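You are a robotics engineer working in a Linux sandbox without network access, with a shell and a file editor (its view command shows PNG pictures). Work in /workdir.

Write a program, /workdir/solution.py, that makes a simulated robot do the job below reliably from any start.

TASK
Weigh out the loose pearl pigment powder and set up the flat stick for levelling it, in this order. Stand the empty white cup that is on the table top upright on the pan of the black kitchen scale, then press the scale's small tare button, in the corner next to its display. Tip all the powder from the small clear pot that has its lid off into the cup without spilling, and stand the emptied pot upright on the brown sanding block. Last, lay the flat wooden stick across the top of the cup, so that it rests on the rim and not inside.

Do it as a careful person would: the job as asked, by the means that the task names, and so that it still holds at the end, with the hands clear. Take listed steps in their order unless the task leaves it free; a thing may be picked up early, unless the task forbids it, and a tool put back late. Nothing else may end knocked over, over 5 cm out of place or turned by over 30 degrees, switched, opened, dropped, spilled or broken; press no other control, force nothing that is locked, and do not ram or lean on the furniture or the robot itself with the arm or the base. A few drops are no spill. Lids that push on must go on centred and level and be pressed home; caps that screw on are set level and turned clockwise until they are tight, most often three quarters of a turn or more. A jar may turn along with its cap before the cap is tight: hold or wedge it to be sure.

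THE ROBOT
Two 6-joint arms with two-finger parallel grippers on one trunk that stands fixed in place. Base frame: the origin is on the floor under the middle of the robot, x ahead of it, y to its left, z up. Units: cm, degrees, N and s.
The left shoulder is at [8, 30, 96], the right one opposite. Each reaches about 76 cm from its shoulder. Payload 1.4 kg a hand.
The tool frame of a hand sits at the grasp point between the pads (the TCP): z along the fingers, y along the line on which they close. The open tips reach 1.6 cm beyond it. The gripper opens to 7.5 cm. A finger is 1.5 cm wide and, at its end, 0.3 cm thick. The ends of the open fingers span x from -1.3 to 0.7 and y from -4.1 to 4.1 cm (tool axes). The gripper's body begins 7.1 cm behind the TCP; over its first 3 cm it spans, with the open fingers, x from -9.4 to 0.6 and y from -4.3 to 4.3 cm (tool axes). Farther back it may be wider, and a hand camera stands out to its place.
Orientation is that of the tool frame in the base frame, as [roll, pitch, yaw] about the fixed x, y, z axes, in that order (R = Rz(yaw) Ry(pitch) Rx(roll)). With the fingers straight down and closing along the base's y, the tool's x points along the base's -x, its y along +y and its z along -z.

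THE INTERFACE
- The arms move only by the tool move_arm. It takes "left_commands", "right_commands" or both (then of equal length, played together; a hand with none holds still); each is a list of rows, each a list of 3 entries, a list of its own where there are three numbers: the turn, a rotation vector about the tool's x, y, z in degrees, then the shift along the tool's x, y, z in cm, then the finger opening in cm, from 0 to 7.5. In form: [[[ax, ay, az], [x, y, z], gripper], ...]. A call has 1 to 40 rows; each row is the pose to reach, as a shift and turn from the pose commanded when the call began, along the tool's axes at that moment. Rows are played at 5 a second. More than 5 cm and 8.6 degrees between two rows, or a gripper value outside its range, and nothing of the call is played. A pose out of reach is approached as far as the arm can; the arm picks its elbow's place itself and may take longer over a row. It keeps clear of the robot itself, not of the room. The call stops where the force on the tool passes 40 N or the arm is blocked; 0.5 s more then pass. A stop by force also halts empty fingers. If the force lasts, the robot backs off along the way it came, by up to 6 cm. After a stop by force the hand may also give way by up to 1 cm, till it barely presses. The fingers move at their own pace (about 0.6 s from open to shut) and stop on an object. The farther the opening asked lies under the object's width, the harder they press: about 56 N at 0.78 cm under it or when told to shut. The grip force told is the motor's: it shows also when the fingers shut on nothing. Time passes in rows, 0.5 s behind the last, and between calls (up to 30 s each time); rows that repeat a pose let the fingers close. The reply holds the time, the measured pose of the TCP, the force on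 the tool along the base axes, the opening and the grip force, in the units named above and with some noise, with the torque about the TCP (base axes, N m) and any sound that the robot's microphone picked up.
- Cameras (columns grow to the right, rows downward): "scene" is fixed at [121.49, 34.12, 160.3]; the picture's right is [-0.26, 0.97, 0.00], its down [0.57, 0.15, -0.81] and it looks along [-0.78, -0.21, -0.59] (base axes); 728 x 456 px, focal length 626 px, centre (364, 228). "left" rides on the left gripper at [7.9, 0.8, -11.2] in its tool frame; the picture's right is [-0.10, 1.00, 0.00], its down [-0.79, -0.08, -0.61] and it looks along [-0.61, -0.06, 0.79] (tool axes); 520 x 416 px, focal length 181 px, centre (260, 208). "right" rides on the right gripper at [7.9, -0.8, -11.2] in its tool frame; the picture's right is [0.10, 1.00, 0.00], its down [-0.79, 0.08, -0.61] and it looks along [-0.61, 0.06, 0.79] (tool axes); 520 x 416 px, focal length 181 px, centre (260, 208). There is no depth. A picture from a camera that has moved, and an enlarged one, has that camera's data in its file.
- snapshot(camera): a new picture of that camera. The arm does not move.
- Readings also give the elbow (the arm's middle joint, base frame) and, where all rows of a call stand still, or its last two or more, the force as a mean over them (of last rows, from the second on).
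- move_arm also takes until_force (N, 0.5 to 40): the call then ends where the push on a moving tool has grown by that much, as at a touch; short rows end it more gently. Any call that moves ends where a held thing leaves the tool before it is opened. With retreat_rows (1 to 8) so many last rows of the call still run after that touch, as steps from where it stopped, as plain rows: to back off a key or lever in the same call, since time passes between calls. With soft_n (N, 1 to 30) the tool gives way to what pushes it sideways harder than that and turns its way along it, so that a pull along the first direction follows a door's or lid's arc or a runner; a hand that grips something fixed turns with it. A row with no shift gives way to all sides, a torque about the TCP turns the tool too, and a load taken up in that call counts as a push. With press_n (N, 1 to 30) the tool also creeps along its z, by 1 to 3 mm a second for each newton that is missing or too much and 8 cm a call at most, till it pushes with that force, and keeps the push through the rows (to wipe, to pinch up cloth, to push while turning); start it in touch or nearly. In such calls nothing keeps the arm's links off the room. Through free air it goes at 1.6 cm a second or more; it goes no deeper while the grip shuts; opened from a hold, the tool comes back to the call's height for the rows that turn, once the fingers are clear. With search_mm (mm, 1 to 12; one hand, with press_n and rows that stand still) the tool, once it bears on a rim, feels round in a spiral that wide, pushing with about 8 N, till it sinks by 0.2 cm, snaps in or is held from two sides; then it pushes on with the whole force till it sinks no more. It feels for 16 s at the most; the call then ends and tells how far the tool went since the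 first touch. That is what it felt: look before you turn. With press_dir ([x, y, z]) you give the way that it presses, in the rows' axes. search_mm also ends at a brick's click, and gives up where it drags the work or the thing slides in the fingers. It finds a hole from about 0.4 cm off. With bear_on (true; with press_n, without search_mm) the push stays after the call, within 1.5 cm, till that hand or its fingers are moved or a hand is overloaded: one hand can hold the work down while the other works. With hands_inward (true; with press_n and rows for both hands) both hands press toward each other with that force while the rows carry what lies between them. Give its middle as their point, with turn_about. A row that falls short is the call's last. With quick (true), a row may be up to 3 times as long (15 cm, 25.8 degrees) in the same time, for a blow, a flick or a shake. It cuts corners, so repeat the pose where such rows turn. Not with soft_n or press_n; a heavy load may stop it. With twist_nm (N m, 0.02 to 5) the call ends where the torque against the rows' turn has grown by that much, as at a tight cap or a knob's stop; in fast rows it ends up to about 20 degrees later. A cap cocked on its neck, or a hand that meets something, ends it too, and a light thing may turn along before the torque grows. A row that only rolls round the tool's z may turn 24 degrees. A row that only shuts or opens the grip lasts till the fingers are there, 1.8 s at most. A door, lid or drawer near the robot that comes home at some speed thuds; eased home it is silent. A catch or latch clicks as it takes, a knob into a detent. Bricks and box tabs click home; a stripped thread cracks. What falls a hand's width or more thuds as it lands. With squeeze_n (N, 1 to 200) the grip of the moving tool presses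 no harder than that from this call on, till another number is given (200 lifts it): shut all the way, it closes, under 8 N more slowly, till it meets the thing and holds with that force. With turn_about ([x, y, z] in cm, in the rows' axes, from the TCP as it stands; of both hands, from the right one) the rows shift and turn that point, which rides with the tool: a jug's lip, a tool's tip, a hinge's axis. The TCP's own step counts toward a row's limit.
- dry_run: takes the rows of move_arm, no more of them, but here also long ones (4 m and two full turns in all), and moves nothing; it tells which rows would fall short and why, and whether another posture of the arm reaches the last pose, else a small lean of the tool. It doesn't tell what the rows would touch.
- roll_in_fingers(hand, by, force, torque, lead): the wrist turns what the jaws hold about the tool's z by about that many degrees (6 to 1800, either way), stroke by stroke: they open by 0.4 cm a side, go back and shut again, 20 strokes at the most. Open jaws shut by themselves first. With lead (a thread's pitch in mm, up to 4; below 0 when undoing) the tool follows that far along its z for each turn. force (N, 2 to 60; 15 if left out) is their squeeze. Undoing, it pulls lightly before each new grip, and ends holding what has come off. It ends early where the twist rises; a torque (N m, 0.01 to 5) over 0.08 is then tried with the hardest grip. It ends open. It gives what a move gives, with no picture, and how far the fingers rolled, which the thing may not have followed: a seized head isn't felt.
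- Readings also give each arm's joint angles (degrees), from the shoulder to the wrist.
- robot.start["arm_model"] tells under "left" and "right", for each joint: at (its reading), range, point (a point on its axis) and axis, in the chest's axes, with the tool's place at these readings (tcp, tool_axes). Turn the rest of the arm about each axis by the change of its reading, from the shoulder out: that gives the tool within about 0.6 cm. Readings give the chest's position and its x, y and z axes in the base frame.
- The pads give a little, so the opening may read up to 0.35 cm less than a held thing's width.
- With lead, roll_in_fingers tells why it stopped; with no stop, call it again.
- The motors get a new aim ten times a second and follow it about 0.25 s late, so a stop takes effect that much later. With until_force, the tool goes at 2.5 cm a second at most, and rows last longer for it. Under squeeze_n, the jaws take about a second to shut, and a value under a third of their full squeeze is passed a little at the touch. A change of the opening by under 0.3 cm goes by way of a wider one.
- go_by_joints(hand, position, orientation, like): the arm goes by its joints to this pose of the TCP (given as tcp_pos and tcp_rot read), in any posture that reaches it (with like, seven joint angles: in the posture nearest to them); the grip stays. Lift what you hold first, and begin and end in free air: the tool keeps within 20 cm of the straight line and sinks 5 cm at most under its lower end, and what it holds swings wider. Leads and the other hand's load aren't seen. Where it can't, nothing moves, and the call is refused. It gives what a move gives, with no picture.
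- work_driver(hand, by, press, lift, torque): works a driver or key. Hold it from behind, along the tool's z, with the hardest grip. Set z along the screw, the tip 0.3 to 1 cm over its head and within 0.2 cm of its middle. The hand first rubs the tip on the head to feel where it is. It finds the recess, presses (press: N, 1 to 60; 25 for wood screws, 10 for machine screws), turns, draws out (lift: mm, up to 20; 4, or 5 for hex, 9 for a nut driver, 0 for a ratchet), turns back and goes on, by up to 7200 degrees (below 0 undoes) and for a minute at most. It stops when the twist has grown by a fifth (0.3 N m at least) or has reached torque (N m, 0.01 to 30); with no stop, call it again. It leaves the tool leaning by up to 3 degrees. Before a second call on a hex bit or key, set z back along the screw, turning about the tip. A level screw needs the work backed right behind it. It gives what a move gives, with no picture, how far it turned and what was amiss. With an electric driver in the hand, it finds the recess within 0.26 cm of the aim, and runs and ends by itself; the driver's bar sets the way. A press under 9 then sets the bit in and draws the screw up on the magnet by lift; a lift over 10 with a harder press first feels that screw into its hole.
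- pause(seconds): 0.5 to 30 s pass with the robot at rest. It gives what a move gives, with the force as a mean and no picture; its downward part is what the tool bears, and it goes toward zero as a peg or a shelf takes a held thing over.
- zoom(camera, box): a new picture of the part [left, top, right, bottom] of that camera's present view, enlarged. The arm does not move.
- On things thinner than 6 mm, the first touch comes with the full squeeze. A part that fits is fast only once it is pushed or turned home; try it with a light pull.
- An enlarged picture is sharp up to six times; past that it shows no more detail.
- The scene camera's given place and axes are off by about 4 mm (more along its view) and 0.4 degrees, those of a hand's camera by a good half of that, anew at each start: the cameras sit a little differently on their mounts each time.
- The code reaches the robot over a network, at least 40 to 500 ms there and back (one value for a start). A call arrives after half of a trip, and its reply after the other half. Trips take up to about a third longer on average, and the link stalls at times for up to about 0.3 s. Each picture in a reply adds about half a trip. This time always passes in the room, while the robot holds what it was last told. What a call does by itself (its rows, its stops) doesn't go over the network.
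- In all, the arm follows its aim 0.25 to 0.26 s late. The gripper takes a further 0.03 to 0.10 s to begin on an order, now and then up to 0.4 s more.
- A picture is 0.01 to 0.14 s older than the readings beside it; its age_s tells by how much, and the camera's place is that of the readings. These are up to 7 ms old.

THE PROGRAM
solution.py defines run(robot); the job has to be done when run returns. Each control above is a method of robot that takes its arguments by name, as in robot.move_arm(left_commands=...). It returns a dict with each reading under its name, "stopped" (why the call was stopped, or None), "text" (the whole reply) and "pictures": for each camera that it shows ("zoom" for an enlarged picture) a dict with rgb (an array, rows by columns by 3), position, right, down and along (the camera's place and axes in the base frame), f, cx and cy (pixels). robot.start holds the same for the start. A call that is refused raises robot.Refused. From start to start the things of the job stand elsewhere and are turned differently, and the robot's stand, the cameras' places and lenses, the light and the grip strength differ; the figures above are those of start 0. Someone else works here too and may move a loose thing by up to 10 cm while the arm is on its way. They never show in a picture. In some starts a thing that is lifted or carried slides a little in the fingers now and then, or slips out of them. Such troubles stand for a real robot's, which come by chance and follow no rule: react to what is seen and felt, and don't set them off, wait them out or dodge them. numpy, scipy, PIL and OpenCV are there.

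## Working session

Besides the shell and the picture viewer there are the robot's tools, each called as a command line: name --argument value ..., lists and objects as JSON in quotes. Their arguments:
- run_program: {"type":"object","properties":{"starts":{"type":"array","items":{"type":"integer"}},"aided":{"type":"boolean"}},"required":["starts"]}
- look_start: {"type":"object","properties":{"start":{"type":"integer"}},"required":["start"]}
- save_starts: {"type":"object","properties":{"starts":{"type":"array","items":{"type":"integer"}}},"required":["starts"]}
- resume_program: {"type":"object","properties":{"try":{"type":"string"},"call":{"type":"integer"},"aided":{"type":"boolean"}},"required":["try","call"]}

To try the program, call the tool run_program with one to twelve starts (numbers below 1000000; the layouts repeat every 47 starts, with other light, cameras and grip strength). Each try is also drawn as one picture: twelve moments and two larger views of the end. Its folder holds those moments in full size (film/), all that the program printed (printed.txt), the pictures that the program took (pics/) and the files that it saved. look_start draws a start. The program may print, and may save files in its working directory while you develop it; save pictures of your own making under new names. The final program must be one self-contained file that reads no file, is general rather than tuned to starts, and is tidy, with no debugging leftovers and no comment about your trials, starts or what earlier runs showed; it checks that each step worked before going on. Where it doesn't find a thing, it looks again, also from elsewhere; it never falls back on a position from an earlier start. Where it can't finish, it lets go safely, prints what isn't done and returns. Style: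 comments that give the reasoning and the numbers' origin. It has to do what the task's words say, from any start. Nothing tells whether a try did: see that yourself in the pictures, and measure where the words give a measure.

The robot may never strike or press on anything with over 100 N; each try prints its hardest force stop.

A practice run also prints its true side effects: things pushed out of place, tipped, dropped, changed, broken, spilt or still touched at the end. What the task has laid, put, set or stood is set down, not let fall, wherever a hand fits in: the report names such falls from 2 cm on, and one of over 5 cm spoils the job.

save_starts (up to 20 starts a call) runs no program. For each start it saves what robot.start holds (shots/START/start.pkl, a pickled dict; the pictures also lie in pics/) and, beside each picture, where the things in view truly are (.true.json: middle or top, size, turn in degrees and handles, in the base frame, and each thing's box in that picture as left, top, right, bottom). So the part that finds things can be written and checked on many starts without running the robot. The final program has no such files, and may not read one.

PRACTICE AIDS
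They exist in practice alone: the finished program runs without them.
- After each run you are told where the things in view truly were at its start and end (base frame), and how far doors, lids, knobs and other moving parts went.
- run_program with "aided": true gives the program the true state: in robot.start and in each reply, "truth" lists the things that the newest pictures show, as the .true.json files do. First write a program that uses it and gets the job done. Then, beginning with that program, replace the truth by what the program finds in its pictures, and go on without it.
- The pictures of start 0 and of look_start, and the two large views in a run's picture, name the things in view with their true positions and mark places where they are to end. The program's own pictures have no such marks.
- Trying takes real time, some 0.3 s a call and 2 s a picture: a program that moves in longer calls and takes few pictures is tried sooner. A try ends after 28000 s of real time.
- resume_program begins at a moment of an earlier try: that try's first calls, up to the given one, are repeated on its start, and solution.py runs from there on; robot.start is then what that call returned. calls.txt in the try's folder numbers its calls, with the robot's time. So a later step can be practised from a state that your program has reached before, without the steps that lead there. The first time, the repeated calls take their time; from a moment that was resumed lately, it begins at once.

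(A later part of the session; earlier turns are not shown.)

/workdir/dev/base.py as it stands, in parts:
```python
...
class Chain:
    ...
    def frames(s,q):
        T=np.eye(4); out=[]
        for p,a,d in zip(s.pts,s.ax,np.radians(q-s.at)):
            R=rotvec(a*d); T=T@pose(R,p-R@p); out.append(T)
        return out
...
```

run_program --starts '[0,8]' --aided true

```text
start 0: the program ran to its end; ended at 66 s after 42 calls; force stops 0; side effects: none; picture: runs/007_start0/film.png
truly, at the start (base frame, cm): mixing cup middle [69.5, 27.2, 94.7], turned -133.0 degrees; kitchen scale pan top [52.8, 17.6, 91.8], turned -90.0 degrees; kitchen scale tare button middle [42.4, 12.1, 91.9], slid to -0.0 (shut 0.0, open 0.2); pearl pigment pot middle [53.1, 0.3, 104.0], turned 154.0 degrees; sanding block middle [51.2, -24.1, 91.5], turned -1.0 degrees; stir stick middle [48.0, 42.6, 101.9], turned -105.0 degrees; gloss paint tin middle [48.0, 42.6, 95.9], turned -90.0 degrees; kitchen scale middle [51.0, 17.6, 90.9], turned -90.0 degrees; lid middle [42.0, 0.6, 90.5], turned -90.0 degrees; mixing drawer middle [56.5, -51.8, 76.5], slid to 0.0 (shut 0.0, open 38.0); gloss paint tin middle [55.0, 0.6, 95.9], turned -90.0 degrees; glove drawer middle [56.4, -0.5, 76.5], slid to 0.0 (shut 0.0, open 38.0); clamp drawer middle [56.5, 60.2, 76.5], slid to 0.0 (shut 0.0, open 38.0)
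truly, at the end (base frame, cm): mixing cup middle [69.5, 27.2, 94.7], turned -133.0 degrees; kitchen scale pan top [52.8, 17.6, 91.8], turned -90.0 degrees; kitchen scale tare button middle [42.4, 12.1, 91.9], slid to -0.0 (shut 0.0, open 0.2); pearl pigment pot middle [53.1, 0.3, 104.0], turned 154.0 degrees; sanding block middle [51.2, -24.1, 91.5], turned -1.0 degrees; stir stick middle [48.0, 42.6, 101.9], turned -105.0 degrees; gloss paint tin middle [48.0, 42.6, 95.9], turned -90.0 degrees; kitchen scale middle [51.0, 17.6, 90.9], turned -90.0 degrees; lid middle [42.0, 0.6, 90.5], turned -90.0 degrees; heat gun fan middle [66.2, -74.7, 93.4], turned to 0.0 degrees (shut 0.0, open 360.0); gloss paint tin middle [55.0, 0.6, 95.9], turned -90.0 degrees; heat gun middle [77.2, -81.6, 93.4], turned 1.0 degrees; glove drawer middle [56.4, -0.5, 76.5], slid to 0.0 (shut 0.0, open 38.0); clamp drawer middle [56.5, 60.2, 76.5], slid to 0.0 (shut 0.0, open 38.0); teaspoon middle [93.0, -42.0, 90.7], turned -86.0 degrees
truly, parts that move: kitchen scale tare button slides from 0 (shut) to 2 (open) mm: -0 at the start, -0 to -0 on the way, -0 at the end; mixing drawer slides from 0 (shut) to 380 (open) mm: 0 at the start, 0 to 0 on the way, 0 at the end; glove drawer slides from 0 (shut) to 380 (open) mm: 0 at the start, 0 to 0 on the way, 0 at the end; clamp drawer slides from 0 (shut) to 380 (open) mm: 0 at the start, 0 to 0 on the way, 0 at the end; heat gun fan turns from 0 (shut) to 360 (open) degrees: 0 at the start, 0 to 0 on the way, 0 at the end
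.02 -1.03  0.71  0.4   0.24] [ 0.19  1.04 -1.08  0.74  0.39  0.23] [-2.07, -0.29, -0.8]
-0.5 1 [-0.15  0.31  0.04 -0.16 -0.12 -0.1 ] [-0.13  0.17  0.31 -0.39 -0.11 -0.09] [-3.91, 0.9, -2.11]
-0.5 1 [-0.41 -0.24  0.14 -0.2  -0.43 -0.5 ] [-0.4  -0.26  0.2  -0.24 -0.42 -0.5 ] [-0.42, 0.67, -0.75]
-0.5 1 [-0.25 -0.26 -0.59  0.28 -0.39 -0.2 ] [-0.24 -0.3  -0.46  0.19 -0.38 -0.19] [1.01, 0.19, -0.66]
-0.5 1 [-0.25 -0.39 -0.44  0.18 -0.29 -0.2 ] [-0.23 -0.38 -0.4   0.14 -0.28 -0.19] [3.51, -0.33, 0.98]
-0.5 1 [-0.08 -0.87  0.18 -0.33  0.02 -0.04] [-0.07 -0.87  0.15 -0.3   0.03 -0.03] [4.72, -0.52, 1.39]
-3 4 [-0.32 -0.59 -0.44 -0.08 -0.44 -0.62] [-0.31 -0.6  -0.43 -0.08 -0.43 -0.61] [5.45, -0.79, 2.08]
3 1 [ 0.07  0.88 -0.06 -0.03  0.11  0.04] [ 0.04  0.88 -0.07 -0.03  0.16  0.09] [-2.39, 0.18, -0.56]
-3 1 [-0.57 -1.05  0.46 -0.31 -0.54 -0.47] [-0.53 -1.03  0.37 -0.25 -0.51 -0.44] [4.74, -0.71, 1.77]
3 8 [ 0.25  1.21 -1.06  0.83  0.25  0.43] [ 0.26  1.24 -1.16  0.9   0.33  0.5 ] [-0.73, -0.3, 0.59]
-3 8 [-0.4  -0.85  0.33 -0.48 -0.49 -0.42] [-0.39 -0.83  0.29 -0.47 -0.48 -0.41] [4.83, -0.8, 1.77]
before [51.04, -46.28, 94.4] [ 51.11 -46.41  95.  ] [7.5, -2.7, 1.6]
right_tcp_pos: [51.1, -46.21, 94.18]
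right_tcp_rot: [-180.0, 24.4, 160.4]
right_wrist_force: [6.0, -1.8, 0.6]
right_ft_torque: [0.02, 0.03, -0.02]
right_finger_gap: 0.03
right_finger_force: 40.9
right_joint angles: [-19.8, 34.1, 0.0, 69.7, 51.9, 89.9, -0.2]
right_elbow: [21.99, -35.71, 117.81]
right joints allow a turn about the tool's z of: [120.0, -120.0]
chest position: [0.0, 0.01, 96.0]
chest axes: [[1.0, 0.0, 0.0], [0.0, 1.0, 0.0], [0.0, 0.0, 1.0]]
stopped in row 2 (right hand): the force on the tool changed by as much as was asked; the commanded pose now lies on the row's line, as far along as the tool got stopped in row 2 (right hand): the force on the tool changed by as much as was asked; the commanded pose now lies on the row's line, as far along as the tool got
0 [51.03, -46.2, 93.93] [3.5, -1.5, 0.4] None 0.03
-0.3 [51.04, -46.22, 93.73] [4.6, -1.8, 1.5] None 0.03
-0.3 [51.01, -46.23, 93.45] [4.3, -1.6, 1.3] None 0.03
-0.3 [51.01, -46.24, 93.17] [4.2, -1.7, 1.1] None 0.03
-0.3 [51.03, -46.19, 92.87] [3.6, -1.4, 1.1] None 0.03
0.6 [50.96, -46.19, 93.17] [-1.2, 0.4, -1.9] None 0.03
0.6 [51.06, -46.21, 93.78] [-0.9, 0.8, -0.6] None 0.03
0.5 [51.03, -46.23, 94.3] [-1.1, -0.1, -2.3] None 0.03
0.5 [51.03, -46.27, 94.8] [-1.8, 0.5, -1.7] None 0.03
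2 [51.12, -46.3, 97.18] [-1.2, 1.3, -0.8] None 0.03

start 8: the program ran to its end; ended at 63 s after 42 calls; force stops 0; side effects: none; picture: runs/007_start8/film.png
truly, at the start (base frame, cm): mixing cup middle [66.0, 39.0, 94.7], turned -90.0 degrees; kitchen scale tare button middle [47.4, 17.5, 91.9], slid to -0.0 (shut 0.0, open 0.2); pearl pigment pot middle [59.4, 7.1, 104.0], turned 136.0 degrees; sanding block middle [67.4, -11.0, 91.5], turned -64.0 degrees; stir stick middle [53.0, 48.0, 101.9], turned -105.0 degrees; kitchen scale middle [56.0, 23.0, 90.9], turned -90.0 degrees; lid middle [47.0, 6.0, 90.5], turned -90.0 degrees; gloss paint tin middle [53.0, 48.0, 95.9], turned -90.0 degrees; gloss paint tin middle [60.0, 6.0, 95.9], turned -90.0 degrees; mixing drawer middle [61.5, -51.8, 76.5], slid to 0.0 (shut 0.0, open 38.0); glove drawer middle [61.4, -0.5, 76.5], slid to 0.0 (shut 0.0, open 38.0); clamp drawer middle [61.5, 60.2, 76.5], slid to 0.0 (shut 0.0, open 38.0)
truly, at the end (base frame, cm): mixing cup middle [66.0, 39.0, 94.7], turned -90.0 degrees; kitchen scale tare button middle [47.4, 17.5, 91.9], slid to -0.0 (shut 0.0, open 0.2); pearl pigment pot middle [59.4, 7.1, 104.0], turned 136.0 degrees; sanding block middle [67.4, -11.0, 91.5], turned -64.0 degrees; stir stick middle [53.0, 48.0, 101.9], turned -105.0 degrees; mixing drawer middle [61.5, -51.8, 76.5], slid to 0.0 (shut 0.0, open 38.0); kitchen scale middle [56.0, 23.0, 90.9], turned -90.0 degrees; lid middle [47.0, 6.0, 90.5], turned -90.0 degrees; gloss paint tin middle [53.0, 48.0, 95.9], turned -90.0 degrees; heat gun fan middle [71.2, -74.7, 93.4], turned to 0.0 degrees (shut 0.0, open 360.0); gloss paint tin middle [60.0, 6.0, 95.9],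 turned -90.0 degrees; heat gun middle [82.2, -81.6, 93.4], turned 1.0 degrees; clamp drawer middle [61.5, 60.2, 76.5], slid to 0.0 (shut 0.0, open 38.0); glove drawer middle [61.4, -0.5, 76.5], slid to 0.0 (shut 0.0, open 38.0)
truly, parts that move: kitchen scale tare button slides from 0 (shut) to 2 (open) mm: -0 at the start, -0 to -0 on the way, -0 at the end; mixing drawer slides from 0 (shut) to 380 (open) mm: 0 at the start, 0 to 0 on the way, 0 at the end; glove drawer slides from 0 (shut) to 380 (open) mm: 0 at the start, 0 to 0 on the way, 0 at the end; clamp drawer slides from 0 (shut) to 380 (open) mm: 0 at the start, 0 to 0 on the way, 0 at the end; heat gun fan turns from 0 (shut) to 360 (open) degrees: 0 at the start, 0 to 0 on the way, 0 at the end
0.64 -0.12  0.26  0.29  0.34] [0.15 0.49 0.19 0.01 0.3  0.33] [-2.86, -0.08, -0.75]
-0.5 1 [-0.02  0.2  -0.13  0.34  0.06  0.01] [-0.12  0.13 -0.28  0.24 -0.1  -0.09] [3.15, -0.63, 2.01]
-0.5 1 [-0.37 -0.31  0.12 -0.31 -0.48 -0.49] [-0.36 -0.34  0.22 -0.38 -0.47 -0.48] [-2.62, 1.28, -2.55]
-0.5 1 [-0.15 -0.66  0.04 -0.25 -0.35 -0.28] [-0.14 -0.69  0.13 -0.31 -0.34 -0.27] [-0.47, 0.83, -1.74]
-0.5 1 [-0.16 -0.97  0.43 -0.5  -0.2  -0.43] [-0.15 -0.89  0.36 -0.41 -0.2  -0.42] [-1.25, 1.18, -2.62]
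-0.5 1 [-0.25 -0.62 -0.2  -0.1  -0.31 -0.42] [-0.24 -0.64 -0.15 -0.13 -0.3  -0.42] [4.89, -0.65, 1.52]
-3 4 [-0.32 -0.67 -0.14 -0.29 -0.49 -0.49] [-0.24 -0.79  0.05 -0.47 -0.5  -0.5 ] [4.49, -0.54, 1.5]
3 1 [ 0.17  1.53 -1.34  1.    0.1   0.32] [ 0.16  1.52 -1.53  1.19  0.1   0.31] [-6.52, 0.89, -3.3]
-3 1 [-0.43 -0.58 -0.4  -0.23 -0.41 -0.18] [-0.39 -0.66 -0.25 -0.3  -0.46 -0.22] [7.08, -1.34, 3.19]
3 8 [ 0.41  0.24  0.4  -0.05  0.43  0.4 ] [ 0.41  0.23  0.44 -0.08  0.43  0.4 ] [-5.41, 0.66, -3.15]
-3 8 [-0.07 -0.56 -0.07 -0.19 -0.23 -0.21] [-0.05 -0.53 -0.14 -0.15 -0.22 -0.2 ] [6.17, -1.09, 2.97]
before [51.24, -46.29, 94.38] [ 51.11 -46.44  95.  ] [3.1, -1.2, 1.3]
right_tcp_pos: [51.21, -46.3, 93.95]
right_tcp_rot: [179.7, 24.3, 160.1]
right_wrist_force: [8.4, -2.2, 2.3]
right_ft_torque: [0.03, 0.09, 0.06]
right_finger_gap: 0.02
right_finger_force: 35.8
right_joint angles: [-19.9, 34.5, 0.0, 69.5, 51.7, 89.7, -0.1]
right_elbow: [21.81, -35.71, 117.79]
right joints allow a turn about the tool's z of: [120.0, -120.0]
chest position: [0.0, -0.02, 96.01]
chest axes: [[1.0, 0.0, 0.0], [0.0, 1.0, 0.0], [0.0, 0.0, 1.0]]
stopped in row 3 (right hand): the force on the tool changed by as much as was asked; the commanded pose now lies on the row's line, as far along as the tool got stopped in row 3 (right hand): the force on the tool changed by as much as was asked; the commanded pose now lies on the row's line, as far along as the tool got
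0 [51.24, -46.3, 93.93] [4.5, -0.6, 0.4] None 0.02
-0.3 [51.21, -46.31, 93.71] [4.6, -1.4, 0.7] None 0.02
-0.3 [51.15, -46.29, 93.43] [4.6, -1.8, 0.8] None 0.02
-0.3 [51.18, -46.28, 93.21] [3.8, -1.7, 1.5] None 0.02
-0.3 [51.09, -46.29, 92.67] [5.1, -1.8, 0.6] None 0.02
0.6 [51.03, -46.2, 92.83] [-0.7, -0.1, -1.7] None 0.02
0.6 [50.98, -46.16, 93.26] [0.8, -0.5, -2.1] None 0.02
0.5 [51.06, -46.2, 93.97] [0.4, 0.6, -2.2] None 0.02
0.5 [51.06, -46.25, 94.58] [-0.9, -0.1, -2.5] None 0.02
2 [51.14, -46.22, 97.04] [-2.0, 1.4, -1.1] None 0.02
```

```bash
mkdir -p /workdir/dev/parts; cd /workdir; cat > dev/parts/10_geo.py <<'E'
import cv2
import numpy as np
from scipy.optimize import least_squares
from scipy.spatial.transform import Rotation

BENCH = 90.0
UP = np.array([0.0, 0.0, 1.0])


class Trouble(Exception):
    """A step that cannot be finished."""


def turn(vector):
    """Rotation matrices of rotation vectors in degrees (one or many)."""
    vector = np.asarray(vector, float)
    flat = Rotation.from_rotvec(vector.reshape(-1, 3), degrees=True).as_matrix()
    return flat.reshape(vector.shape + (3,))


def about(axis, angle):
    """Rotation matrices about the coordinate axis 0, 1 or 2."""
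    return turn(np.multiply.outer(angle, np.eye(3)[axis]))


def turn_of(matrix):
    """Rotation vectors, in degrees, of rotation matrices or poses."""
    return Rotation.from_matrix(matrix[..., :3, :3]).as_rotvec(degrees=True)


def pose(rotation=np.eye(3), place=(0, 0, 0)):
    place = np.asarray(place, float)
    out = np.zeros(np.broadcast_shapes(rotation.shape[:-2], place.shape[:-1]) + (4, 4))
    out[..., :3, :3], out[..., :3, 3], out[..., 3, 3] = rotation, place, 1
    return out


def shifted(frame, by):
    return pose(place=by) @ frame


def apply(frame, points):
    """Points (m, 3) of a frame, or of many frames, in the outer axes."""
    return np.asarray(points, float) @ np.swapaxes(frame[..., :3, :3], -1, -2) + frame[..., None, :3, 3]


def heading(angle):
    angle = np.radians(angle)
    return np.stack([np.cos(angle), np.sin(angle), 0 * angle], -1)


def bearing(vector):
    return np.degrees(np.arctan2(vector[..., 1], vector[..., 0]))


def wrap(angle):
    return (angle + 180) % 360 - 180


def grid(*axes):
    return np.stack(np.meshgrid(*axes, indexing="ij"), -1).reshape(-1, len(axes)).astype(float)


def pointing(yaw, pitch, roll=0.0):
    """Tool axes with the fingers `pitch` degrees from straight down, towards `yaw`."""
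    return about(2, yaw) @ about(1, 180 - pitch) @ about(2, roll)


def blend(a, b, n):
    """n poses along the straight line from a (left out) to b."""
    t = np.arange(1, n + 1)[:, None] / n
    return pose(a[:3, :3] @ turn(t * turn_of(np.linalg.inv(a) @ b)), a[:3, 3] + t * (b - a)[:3, 3])


def line(a, b, step=1.0):
    """The straight way from a to b in steps of `step` cm (or three times as many degrees)."""
    size = max(np.linalg.norm((b - a)[:3, 3]), np.linalg.norm(turn_of(np.linalg.inv(a) @ b)) / 3)
    return blend(a, b, int(size / step) + 1)

E
cat > dev/parts/20_arm.py <<'E'

JOINTS = [0, 1, 3, 4, 5, 6]
SLACK = np.array([0.25, 0.55, 0.45, 0.25, 0.3, 0.3])


def hand_balls(gap):
    """The hand as balls (x, y, z, radius) in the tool frame."""
    balls = []
    for z, back, thick in [(1.3, -0.6, 0.5), (0.5, -1.2, 0.6), (-0.5, -2.0, 0.9), (-2, -3.2, 1.6),
                           (-3.8, -5.3, 2.4), (-5.8, -9.2, 3.0)]:
        r = thick / 2
        for x in np.linspace(0.7 - r, back + r, int((0.7 - back) / (1.6 * r + 0.3)) + 1):
            balls += [(x, side * (gap / 2 + r), z, r) for side in (-1, 1)]
    balls += [(x, y, -8.4, 1.7) for x in (-0.9, -4.4, -7.9) for y in (-3, 0, 3)]
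    balls += [(-4.4, 0, z, 3.1) for z in (-11, -14, -17)]
    balls += [(x, 0, -12.2, 1.0) for x in (0, 2, 4, 6)]
    balls += [(8.6, y, -12.1, 1.8) for y in (-0.8, 0.8)]
    return np.array(balls)


class Arm:
    def __init__(self, robot, side):
        self.robot, self.side, self.reply = robot, side, robot.start
        self.out = 1 if side == "left" else -1
        self.grip, self.slack = 7.5, np.zeros(6)
        self.offset, self.sag = np.zeros(6), np.zeros(6)
        model, chest = robot.start["arm_model"][side], np.array(robot.start["chest position"])
        self.low, self.high = np.array(model["range"])[JOINTS].T
        self.zero = np.array(model["at"])[JOINTS]
        self.points = np.array(model["point"])[JOINTS] + chest
        self.axes = np.array(model["axis"])[JOINTS]
        tool = pose(Rotation.from_matrix(np.transpose(model["tool_axes"])).as_matrix(), model["tcp"] + chest)
        upright = np.array([0, 0, 0, 0, 90.0, 0])
        links = self.links(upright)
        self.tool = links[-1] @ tool
        self.points = np.array([apply(f, [p])[0] for f, p in zip(links, self.points)])
        self.axes = np.round([f[:3, :3] @ a for f, a in zip(links, self.axes)])
        self.zero = upright
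        self.base = self.points[0]
        self.wrist = np.array([self.points[5, 0], self.base[1], self.points[4, 2]])

    def links(self, q):
        frame, out = np.eye(4), []
        for j, (point, axis) in enumerate(zip(self.points, self.axes)):
            rotation = turn(np.multiply.outer(q[..., j] - self.zero[j], axis))
            frame = frame @ pose(rotation, point - rotation @ point)
            out.append(frame)
        return out

    def forward(self, q):
        return self.links(q)[-1] @ self.tool

    def inverse(self, frame):
        hand = frame @ np.linalg.inv(self.tool)
        wrist = apply(hand, [self.wrist])[..., 0, :] - self.base
        swing = bearing(wrist)
        lean, yaw, roll = Rotation.from_matrix(about(2, -swing) @ hand[..., :3, :3]).as_euler("YXZ").T
        chain = np.diff(np.vstack([self.points[:4], self.wrist]), axis=0)
        foot, upper, fore, last = chain[:, 2] + 1j * chain[:, 0]
        w = wrist[..., 2] + 1j * np.hypot(wrist[..., 0], wrist[..., 1]) - foot - last * np.exp(1j * lean)
        cosine = (abs(w) ** 2 - abs(upper) ** 2 - abs(fore) ** 2) / (2 * abs(upper * fore))
        elbow = np.arccos(np.clip(cosine, -1, 1)) - np.angle(fore / upper)
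        shoulder = np.angle(w / (upper + fore * np.exp(1j * elbow)))
        q = np.degrees(np.stack([np.radians(swing) * self.axes[0, 2], shoulder, elbow, lean - shoulder - elbow,
                                 yaw * self.axes[4, 0], roll * self.axes[5, 2]], -1))
        q[..., 3] = wrap(q[..., 3])
        return q + self.zero, abs(upper) + abs(fore) - abs(w)

    def levers(self, q):
        links = self.links(q)
        centre = apply(links[-1] @ self.tool, [(-4.4, 0, -10)])[..., 0, :]
        return np.stack([(np.cross(centre - apply(f, [p])[..., 0, :], -UP) * (f[..., :3, :3] @ a)).sum(-1)
                         for f, p, a in zip(links, self.points, self.axes)], -1)

    def true_pose(self, q):
        return self.forward(q + self.offset + self.sag * self.levers(q))

    def readings_for(self, frames):
        q = self.inverse(frames)[0] - self.offset
        return q - self.sag * self.levers(q)

    def ease(self, frames):
        """Room left to the reach, in cm; 3 degrees to a joint's end count as 1 cm."""
        q, spare = self.inverse(frames)
        q = q - self.offset
        return np.minimum(spare, (np.minimum(q - self.low, self.high - q).min(-1) - 2) / 3)

    def balls(self, frames, gap):
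        links = self.links(self.inverse(frames)[0])
        elbow, knuckle = self.points[2], self.points[3]
        hand = hand_balls(gap)
        parts = [apply(frames, hand[:, :3]),
                 apply(links[2], elbow + np.outer([0, 0.25, 0.5, 0.75, 1], knuckle - elbow)),
                 apply(links[3], [self.points[4] + (-1.5, 0, 0), self.points[4] + (-0.5, 0, -4.5)])]
        return np.concatenate(parts, -2), np.r_[hand[:, 3], [4.0] * 5, 3.7, 3.7]

    @property
    def q(self):
        rotation = Rotation.from_euler("xyz", self.reply[self.side + "_tcp_rot"], degrees=True).as_matrix()
        read = self.inverse(pose(rotation, self.reply[self.side + "_tcp_pos"]))[0]
        joints = np.array(self.reply[self.side + "_joint angles"])[JOINTS]
        return read if abs(read - joints).max() < 0.3 else joints

    @property
    def now(self):
        return self.true_pose(self.q)

    @property
    def gap(self):
        return self.reply[self.side + "_finger_gap"]

    def play(self, joints, **options):
        """Send joint readings as rows."""
        here = self.q
        aim, rows = self.forward(here + self.slack), []
        for q in joints:
            slack = np.clip(self.slack + 2 * (q - here), -SLACK, SLACK)
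            rows.extend(line(rows[-1] if rows else aim, self.forward(q + slack), 2.7))
            here, self.slack = q, slack
        for k in range(0, len(rows), 40):
            steps = np.linalg.inv(rows[k - 1] if k else aim) @ rows[k:k + 40]
            commands = [[turn_of(s).tolist(), s[:3, 3].tolist(), float(self.grip)] for s in steps]
            self.reply = self.robot.move_arm(**{self.side + "_commands": commands}, **options)
            if self.reply["stopped"]:
                self.slack = np.zeros(6)
                note("stopped", self.side, self.reply["stopped"])
                return False
        return True

    def follow(self, frames, **options):
        return self.play(self.readings_for(np.asarray(frames)), **options)

    def go(self, goal, step=1.0, within=None):
        done = self.follow(line(self.now, goal, step))
        return done and (within is None or self.settle(goal, within))

    def settle(self, goal, within=0.15):
        for k in range(4):
            note("  settle", k, (self.now - goal)[:3, 3])
            if np.linalg.norm((self.now - goal)[:3, 3]) < within:
                break
            if not self.follow([goal]):
                return False
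        return True

    def fingers(self, opening, rows=5, squeeze=200, steps=1):
        openings = list(np.linspace(self.gap, opening, steps + 1)[1:].clip(0, 7.5)) + [opening] * rows
        self.grip = opening
        commands = [[[0, 0, 0], [0, 0, 0], float(g)] for g in openings]
        self.reply = self.robot.move_arm(**{self.side + "_commands": commands}, squeeze_n=squeeze)
        return self.gap

    def polar(self, swing, distance, height, pitch, yaw=0, roll=0):
        place = self.base + distance * heading(swing)
        place[2] = height
        return pose(pointing(swing + yaw, pitch, roll), place)

E
cat > dev/parts/40_plan.py <<'E'

SIZES = {"cup": (4.4, 4.4, 9.5), "pot": (2.8, 2.8, 4.4), "tin": (5.4, 5.4, 11.8), "block": (5.5, 3.1, 3.0),
         "stick": (10.0, 1.25, 0.2), "scale": (11.0, 8.5, 1.8), "lid": (2.75, 2.75, 1.1)}
ROUND = ("cup", "pot", "tin", "lid")


class Thing:
    def __init__(self, kind, foot, yaw=0.0, score=1.0):
        self.kind, self.foot, self.yaw, self.score = kind, np.array(foot, float), yaw, score
        self.size = SIZES[kind]

    @property
    def frame(self):
        return pose(about(2, self.yaw), self.foot)

    @property
    def top(self):
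        return self.foot + self.size[2] * UP

    def distance(self, points):
        local = (points - self.foot) @ about(2, self.yaw)
        length, width, height = self.size
        if self.kind in ROUND:
            taper = 0.165 * np.clip(height - local[..., 2], 0, height) if self.kind == "cup" else 0
            side = np.hypot(local[..., 0], local[..., 1]) - length + taper
        else:
            x, y = abs(local[..., 0]) - length, abs(local[..., 1]) - width
            side = np.hypot(x.clip(0), y.clip(0)) + np.maximum(x, y).clip(max=0)
        rise = abs(local[..., 2] - height / 2) - height / 2
        return np.hypot(side.clip(0), rise.clip(0)) + np.maximum(side, rise).clip(max=0)

    def balls(self):
        length, width, height = self.size
        if self.kind == "stick":
            return np.array([(x, y, 0.1, 0.1) for x in np.linspace(-length, length, 11) for y in (-width, width)])
        foot = 2.8 if self.kind == "cup" else length
        return np.array([(*((foot + (length - foot) * t) * heading(a) + t * height * UP), 0.1)
                         for t in (0, 0.5, 1) for a in range(0, 360, 36)])


def clearance(points, radii, things, bench=True):
    """Least distance, for each set of balls, to the things and the bench."""
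    least = points[..., 2] - BENCH if bench else np.full(points.shape[:-1], 99.0)
    for thing in things:
        least = np.minimum(least, thing.distance(points))
    return (least - radii).min(-1)


def rate(arm, frames, gap, things):
    """(room in the reach, clearance) of tool poses of any leading shape."""
    flat = frames.reshape(-1, 4, 4)
    ease, clear = arm.ease(flat), np.full(len(flat), -9.0)
    if (ease > 0).any():
        clear[ease > 0] = clearance(*arm.balls(flat[ease > 0], gap), things)
    return ease.reshape(frames.shape[:-2]), clear.reshape(frames.shape[:-2])


def cost_of(arm, ways, gap, things, want=2.0, need=0.5):
    """Cost of each way (n, m, 4, 4): infinite if out of reach or too tight."""
    ease, clear = (a.min(-1) for a in rate(arm, ways, gap, things))
    cost = 3 * np.clip(1 - ease, 0, 1) ** 2 + 10 * np.clip((want - clear) / (want - need), 0, 1) ** 2
    return np.where((ease > 0.1) & (clear > need), cost, np.inf)


def swing_over(arm, a, b, n):
    """n poses from a to b round the arm's base; they differ only by place and yaw."""
    t = np.arange(1, n + 1) / n
    pa, pb = a[:3, 3] - arm.base, b[:3, 3] - arm.base
    ra, rb = np.hypot(*pa[:2]), np.hypot(*pb[:2])
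    place = (ra + t * (rb - ra))[:, None] * heading(bearing(pa) + t * (bearing(pb) - bearing(pa))) + arm.base
    place[:, 2] = a[2, 3] + t * (b - a)[2, 3]
    qa, qb = (wrap(bearing(f[:3, 1]) - bearing(p) - 90) for f, p in ((a, pa), (b, pb)))
    yaw = bearing(pb) - bearing(pa) + qb - qa
    return pose(about(2, t * yaw) @ a[:3, :3], place)

E
cat > dev/truthio.py <<'E'
import json, pickle, numpy as np
KIND={'mixing cup':'cup','pearl pigment pot':'pot','gloss paint tin':'tin','sanding block':'block','stir stick':'stick','kitchen scale':'scale','lid':'lid'}
def load(s,Thing):
    st=pickle.load(open(f'/workdir/shots/{s}/start.pkl','rb')); T={}
    for c in ['scene','left','right']:
        for t in json.load(open(f'/workdir/shots/{s}/pics/000_{c}.true.json'))['things']:
            k=KIND.get(t['name'])
            if k and k!='tin': T[k]=Thing(k,t['centre'][:2]+t['foot_top_z'][:1],0. if k=='scale' else t['yaw'])
    f=T['scale'].foot
    T['tinL']=Thing('tin',f+[-3,25,0]); T['tinR']=Thing('tin',f+[4,-17,0]); T['lid']=Thing('lid',f+[-9,-17,0])
    return st,T
E
cat > dev/study1.py <<'E'
import sys,types,time; sys.path.insert(0,'/workdir/dev')
for f in ['10_geo','20_arm','40_plan']: exec(open(f'/workdir/dev/parts/{f}.py').read())
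import truthio
for s in range(47):
    if s==39: continue
    st,T=truthio.load(s,Thing); arms=[Arm(types.SimpleNamespace(start=st),k) for k in ['left','right']]
    cup=T['cup']; out=[]
    for arm in arms:
        P=grid(np.arange(-60,61,10)+bearing(cup.foot-arm.base),[-1,1],np.arange(30,81,2.5))
        yaw,side,th=P.T
        R=about(2,yaw)@about(0,-side*6)@pointing(0*th,th)
        G=pose(R,cup.foot+8.6*UP+4.1*side[:,None]*heading(yaw+90))
        back=-heading(yaw)*.4+UP
        W=np.stack([shifted(G,d*back) for d in (0,1.5,3,4.5)],1)
        c=cost_of(arm,W,3.,[t for k,t in T.items() if k!='cup'])+th/5
        i=c.argmin(); 
        if np.isfinite(c[i]): out.append('%s c%.0f y%.0f s%d th%.0f cl%.1f'%(arm.side[0],c[i],yaw[i]-bearing(cup.foot-arm.base),side[i],th[i],rate(arm,W[i],3,[t for k,t in T.items() if k!='cup'])[1].min()))
    stick=T['stick']; o2=[]
    for arm in arms:
        P=grid(np.arange(-180,180,10),[-1,1],[-90,90]); yaw,end,roll=P.T
        R=pointing(yaw,90+0*yaw,roll)
        G=pose(R,stick.foot+0.1*UP+8*end[:,None]*heading(stick.yaw)-0.3*R[:,:,2])
        W=np.stack([shifted(G,-d*R[:,:,2]) for d in (0,2,4.5)]+[shifted(G,3*UP)],1)
        c=cost_of(arm,W,3.,[t for k,t in T.items() if k not in('stick','cup','pot')],want=1.5,need=.4)
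        i=c.argmin()
        if np.isfinite(c[i]): o2.append('%s n%d c%.0f y%.0f e%d r%d'%(arm.side[0],np.isfinite(c).sum(),c[i],yaw[i],end[i],roll[i]))
    print(s,out,o2)
E
python3 dev/study1.py
```

```text
0 ['l c10 y-30 s-1 th50 cl4.3'] ['l n24 c0 y-30 e-1 r-90', 'r n8 c0 y70 e1 r-90']
1 ['l c14 y20 s1 th70 cl2.8', 'r c21 y-30 s-1 th75 cl0.9'] ['l n25 c0 y-40 e-1 r-90', 'r n26 c0 y-10 e1 r90']
2 ['l c8 y60 s1 th40 cl1.9'] ['l n24 c0 y-40 e-1 r-90', 'r n23 c0 y-10 e1 r90']
3 ['l c10 y10 s-1 th50 cl2.3'] ['l n26 c0 y-40 e-1 r-90', 'r n16 c0 y10 e1 r90']
4 ['l c12 y40 s1 th60 cl3.8'] ['l n26 c0 y-40 e-1 r-90', 'r n20 c0 y-10 e1 r90']
5 ['l c10 y10 s-1 th50 cl2.2'] ['l n26 c0 y-40 e-1 r-90', 'r n16 c0 y10 e1 r90']
6 ['l c10 y-20 s-1 th52 cl5.5'] ['l n25 c0 y-30 e-1 r-90', 'r n18 c0 y10 e1 r90']
7 ['l c10 y40 s1 th50 cl3.3'] ['l n24 c0 y-40 e-1 r-90', 'r n24 c0 y-10 e1 r90']
8 ['l c10 y0 s-1 th48 cl3.0'] ['l n27 c0 y-30 e-1 r-90']
9 ['l c11 y-20 s-1 th55 cl3.9', 'r c19 y-20 s-1 th70 cl1.0'] ['l n22 c0 y-40 e-1 r-90', 'r n26 c0 y-10 e1 r90']
10 ['l c13 y50 s1 th65 cl2.6'] ['l n26 c0 y-40 e-1 r-90', 'r n24 c0 y-10 e1 r90']
11 ['l c7 y40 s1 th32 cl1.8'] ['l n25 c0 y-30 e1 r90']
12 ['l c7 y50 s1 th32 cl2.0'] ['l n25 c0 y-30 e-1 r-90', 'r n8 c0 y70 e1 r-90']
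13 ['l c11 y-20 s-1 th55 cl3.7'] ['l n24 c0 y-30 e-1 r-90', 'r n14 c0 y20 e1 r90']
14 ['l c10 y30 s1 th50 cl2.0'] ['l n24 c0 y-40 e-1 r-90', 'r n24 c0 y-10 e1 r90']
15 ['l c7 y50 s1 th32 cl2.1'] ['l n25 c0 y-30 e1 r90']
16 ['l c10 y-30 s-1 th52 cl4.0', 'r c12 y-30 s-1 th58 cl4.2'] ['l n22 c0 y-40 e-1 r-90', 'r n25 c0 y-10 e1 r90']
17 ['l c7 y50 s1 th32 cl1.7'] ['l n25 c0 y-30 e-1 r-90', 'r n18 c0 y10 e1 r90']
18 ['l c11 y20 s1 th55 cl3.2'] ['l n24 c0 y-40 e-1 r-90', 'r n23 c0 y-10 e1 r90']
19 ['l c10 y10 s-1 th48 cl3.0'] ['l n26 c0 y-40 e-1 r-90', 'r n12 c0 y20 e1 r90']
20 ['l c12 y30 s-1 th58 cl1.8'] ['l n24 c0 y-40 e-1 r-90', 'r n25 c0 y-10 e1 r90']
21 ['l c12 y40 s1 th60 cl2.8'] ['l n26 c0 y-40 e-1 r-90', 'r n22 c0 y-10 e1 r90']
22 ['l c14 y-30 s1 th70 cl2.1', 'r c22 y-20 s-1 th78 cl1.0'] ['l n26 c0 y-40 e-1 r-90', 'r n24 c0 y-20 e1 r90']
23 ['l c14 y-20 s-1 th70 cl2.8'] ['l n26 c0 y-40 e-1 r-90', 'r n21 c0 y-10 e1 r90']
24 ['l c14 y-20 s-1 th68 cl3.1', 'r c13 y20 s1 th62 cl2.9'] ['l n26 c0 y-40 e-1 r-90', 'r n23 c0 y-10 e1 r90']
25 ['l c12 y30 s-1 th58 cl2.5'] ['l n24 c0 y-40 e-1 r-90', 'r n25 c0 y-10 e1 r90']
26 ['l c12 y30 s-1 th62 cl2.9'] ['l n26 c0 y-40 e-1 r-90', 'r n24 c0 y-10 e1 r90']
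27 ['l c13 y-20 s-1 th65 cl3.5'] ['l n25 c0 y-40 e-1 r-90', 'r n25 c0 y-10 e1 r90']
28 ['l c12 y40 s1 th58 cl1.5'] ['l n26 c0 y-40 e-1 r-90', 'r n22 c0 y-10 e1 r90']
29 ['l c11 y50 s1 th55 cl3.3'] ['l n24 c0 y-40 e-1 r-90', 'r n25 c0 y-10 e1 r90']
30 ['l c13 y30 s-1 th65 cl2.8'] ['l n26 c0 y-40 e-1 r-90', 'r n22 c0 y-10 e1 r90']
31 ['l c11 y-20 s-1 th52 cl3.8', 'r c12 y-20 s-1 th58 cl4.2'] ['l n22 c0 y-40 e-1 r-90', 'r n26 c0 y-10 e1 r90']
32 ['l c11 y30 s1 th55 cl2.2'] ['l n26 c0 y-40 e-1 r-90', 'r n17 c0 y0 e1 r90']
33 ['l c11 y20 s1 th55 cl4.8'] ['l n24 c0 y-20 e1 r90']
34 ['l c11 y20 s-1 th55 cl2.9'] ['l n26 c0 y-40 e-1 r-90', 'r n22 c0 y-10 e1 r90']
35 ['l c9 y0 s-1 th45 cl1.9'] ['l n26 c0 y-30 e-1 r-90']
36 ['l c10 y20 s1 th52 cl3.2'] ['l n24 c0 y-40 e-1 r-90', 'r n22 c0 y-10 e1 r90']
37 ['l c14 y-20 s-1 th72 cl2.2'] ['l n26 c0 y-40 e-1 r-90', 'r n22 c0 y-10 e1 r90']
38 ['l c10 y-20 s-1 th52 cl2.5'] ['l n25 c0 y-30 e-1 r-90', 'r n18 c0 y10 e1 r90']
40 ['l c9 y-20 s1 th45 cl1.8'] ['l n25 c0 y-40 e-1 r-90', 'r n25 c0 y-10 e1 r90']
41 ['l c15 y20 s1 th72 cl2.2'] ['l n26 c0 y-40 e-1 r-90', 'r n24 c0 y-10 e1 r90']
42 ['l c14 y-20 s-1 th68 cl2.9'] ['l n26 c0 y-40 e-1 r-90', 'r n22 c0 y-10 e1 r90']
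43 ['l c7 y50 s1 th32 cl1.7'] ['l n24 c0 y-30 e-1 r-90', 'r n18 c0 y10 e1 r90']
44 ['l c10 y10 s-1 th48 cl2.8'] ['l n26 c0 y-40 e-1 r-90', 'r n12 c0 y20 e1 r90']
45 ['l c12 y-20 s-1 th58 cl3.8'] ['l n23 c0 y-30 e-1 r-90', 'r n10 c0 y30 e1 r90']
46 ['l c15 y20 s1 th72 cl2.2', 'r c20 y20 s1 th70 cl1.0'] ['l n25 c0 y-40 e-1 r-90', 'r n26 c0 y-10 e1 r90']
```

```bash
cd /workdir; cat > dev/study2.py <<'E'
import sys,types,time; sys.path.insert(0,'/workdir/dev')
for f in ['10_geo','20_arm','40_plan']: exec(open(f'/workdir/dev/parts/{f}.py').read())
import truthio
TM=float(sys.argv[1])
for s in range(47):
    if s==39: continue
    st,T=truthio.load(s,Thing); arms=[Arm(types.SimpleNamespace(start=st),k) for k in ['left','right']]
    cup=T['cup']=Thing('cup',T['scale'].top+[1.8,0,0]); pot=T.pop('pot'); obs=list(T.values()); out=[]
    for arm in arms:
      best=None; info=''
      for th in [40,50,58,70,85]:
        G=pose(pointing(0,th),[-0.4,0,2.0])
        ok=[]
        for foot in (pot.foot,T['block'].top):
            yaw=np.arange(-60,61,15)+bearing(foot-arm.base)
            W=np.stack([pose(about(2,yaw),foot+d*UP)@G for d in (0,2)],1)
            ok.append(np.isfinite(cost_of(arm,W,7.5,obs,want=1,need=.15)).any())
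        if not ok[0]: continue
        P=grid(np.arange(-75,76,15)+bearing(cup.foot-arm.base),[-90,-75,-60,-45,45,60,75,90],[-40,-20,0,20,40],[2.,4.,6.])
        yaw,beta,dy,h=P.T[...,None]
        tau=np.linspace(45,TM,6)[None]
        R=about(2,yaw+dy*(tau/TM-1))@turn(tau[...,None]*heading(beta+90))
        lip=2.45*heading(beta)+4.4*UP
        hh=np.maximum(h,1+4.4*np.cos(np.radians(tau)))
        O=pose(R,cup.top+hh[...,None]*UP-(R@lip[...,None])[...,0])
        c=cost_of(arm,O@G,5.6,obs,want=1.5,need=.8)+h[:,0]
        i=c.argmin()
        info+=' %d%s:%s'%(th,'' if ok[1] else '*','%.0f'%c[i] if np.isfinite(c[i]) else '-')
        if ok[1] and np.isfinite(c[i]) and (best is None or c[i]<best[0]): best=(c[i],'th%d y%.0f b%.0f dy%.0f h%.0f n%d'%(th,P[i,0]-bearing(cup.foot-arm.base),*P[i,1:],np.isfinite(c).sum()))
      out.append(arm.side[0]+info+(' => '+best[1] if best else ''))
    print(s,' | '.join(out))
E
time python3 dev/study2.py 130
```

```text
0 l 50*:- 58*:6 70*:4 85*:4 | r 50:- 58:- 70*:- 85*:-
1 l | r 40:- 50:- 58:6 70*:4 85*:4 => th58 y30 b45 dy-40 h6 n9
2 l 70*:4 85*:4 | r 40:- 50:- 58:- 70*:- 85*:4
3 l 70*:4 85*:4 | r 50:- 58:- 70*:- 85*:5
4 l 70*:7 85*:4 | r 50:- 58:- 70*:- 85*:5
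5 l 70*:4 85*:4 | r 50:- 58:- 70*:- 85*:5
6 l 50*:- 58*:6 70*:4 85*:4 | r 50:- 58:- 70*:- 85*:5
7 l 58*:6 70*:4 85*:4 | r 40:- 50:- 58:- 70*:6 85*:4
8 l 50*:- 58*:6 70*:4 85*:4 | r 70*:- 85*:-
9 l 70*:4 85*:4 | r 40:- 50:- 58:6 70*:4 85*:4 => th58 y30 b45 dy-40 h6 n14
10 l 85*:4 | r 40:- 50:- 58:- 70*:- 85*:4
11 l 40:- 50:- 58:6 70*:4 85*:4 => th58 y30 b45 dy-40 h6 n14 | r 50:- 58:- 70*:- 85*:-
12 l 40*:- 50:- 58:6 70*:4 85*:4 => th58 y30 b45 dy-40 h6 n14 | r 50:- 58:- 70*:- 85*:-
13 l 50:- 58:6 70*:4 85*:4 => th58 y30 b45 dy-40 h6 n14 | r 40:- 50:- 58:- 70*:- 85*:6
14 l 70*:4 85*:4 | r 40:- 50:- 58:- 70*:4 85*:4
15 l 50*:- 58*:6 70*:4 85*:4 | r 50:- 58:- 70*:- 85*:-
16 l 70*:4 85*:4 | r 40:- 50:- 58:6 70*:4 85*:4 => th58 y-30 b-45 dy0 h6 n14
17 l 58*:6 70*:4 85*:4 | r 50:- 58:- 70*:- 85*:5
18 l 58*:6 70*:4 85*:4 | r 40:- 50:- 58:- 70*:- 85*:4
19 l 58:8 70*:4 85*:4 => th58 y30 b45 dy-40 h4 n6 | r 50:- 58:- 70*:- 85*:-
20 l 70*:7 85*:4 | r 40:- 50:- 58:6 70*:4 85*:4 => th58 y30 b45 dy-40 h6 n6
21 l 85*:4 | r 50:- 58:- 70*:- 85*:5
22 l | r 40:- 50:- 58:- 70*:5 85*:4
23 l 70*:7 85*:4 | r 50:- 58:- 70*:- 85*:5
24 l 85*:4 | r 40:- 50:- 58:6 70*:4 85*:4 => th58 y30 b45 dy-40 h6 n7
25 l 70*:4 85*:4 | r 40:- 50:- 58:8 70*:4 85*:4 => th58 y30 b45 dy-40 h4 n2
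26 l 85*:4 | r 40:- 50:- 58:- 70*:- 85*:4
27 l 85*:4 | r 40:- 50:- 58:6 70*:4 85*:4 => th58 y30 b45 dy-40 h6 n6
28 l 70*:8 85*:4 | r 50:- 58:- 70*:- 85*:5
29 l 70*:4 85*:4 | r 40:- 50:- 58:8 70*:4 85*:4 => th58 y30 b45 dy-40 h4 n2
30 l 85*:4 | r 50:- 58:- 70*:- 85*:5
31 l 70*:4 85*:4 | r 40:- 50:- 58:6 70*:4 85*:4 => th58 y30 b45 dy-40 h6 n10
32 l 70*:4 85*:4 | r 50:- 58:- 70*:- 85*:5
33 l 40:- 50:- 58:- 70*:4 85*:4 | r 58:- 70*:- 85*:-
34 l 85*:4 | r 40:- 50:- 58:- 70*:- 85*:4
35 l 58:6 70*:4 85*:4 => th58 y-30 b-45 dy40 h6 n8 | r 58:- 70*:- 85*:-
36 l 58*:6 70*:4 85*:4 | r 40:- 50:- 58:- 70*:- 85*:4
37 l 70*:- 85*:4 | r 40:- 50:- 58:- 70*:- 85*:5
38 l 50*:- 58*:6 70*:4 85*:4 | r 40:- 50:- 58:- 70*:- 85*:5
40 l 85*:4 | r 40:- 50:- 58:6 70*:4 85*:4 => th58 y30 b45 dy-40 h6 n6
41 l | r 50:- 58:- 70*:7 85*:4
42 l 85*:4 | r 40:- 50:- 58:- 70*:- 85*:5
43 l 58*:6 70*:4 85*:4 | r 40:- 50:- 58:- 70*:- 85*:5
44 l 70*:4 85*:4 | r 50:- 58:- 70*:- 85*:-
45 l 50*:- 58*:6 70*:4 85*:4 | r 50:- 58:- 70*:- 85*:14
46 l | r 40:- 50:- 58:6 70*:4 85*:4 => th58 y30 b45 dy-40 h6 n9
real	0m17.491s
user	0m16.309s
sys	0m1.295s
```

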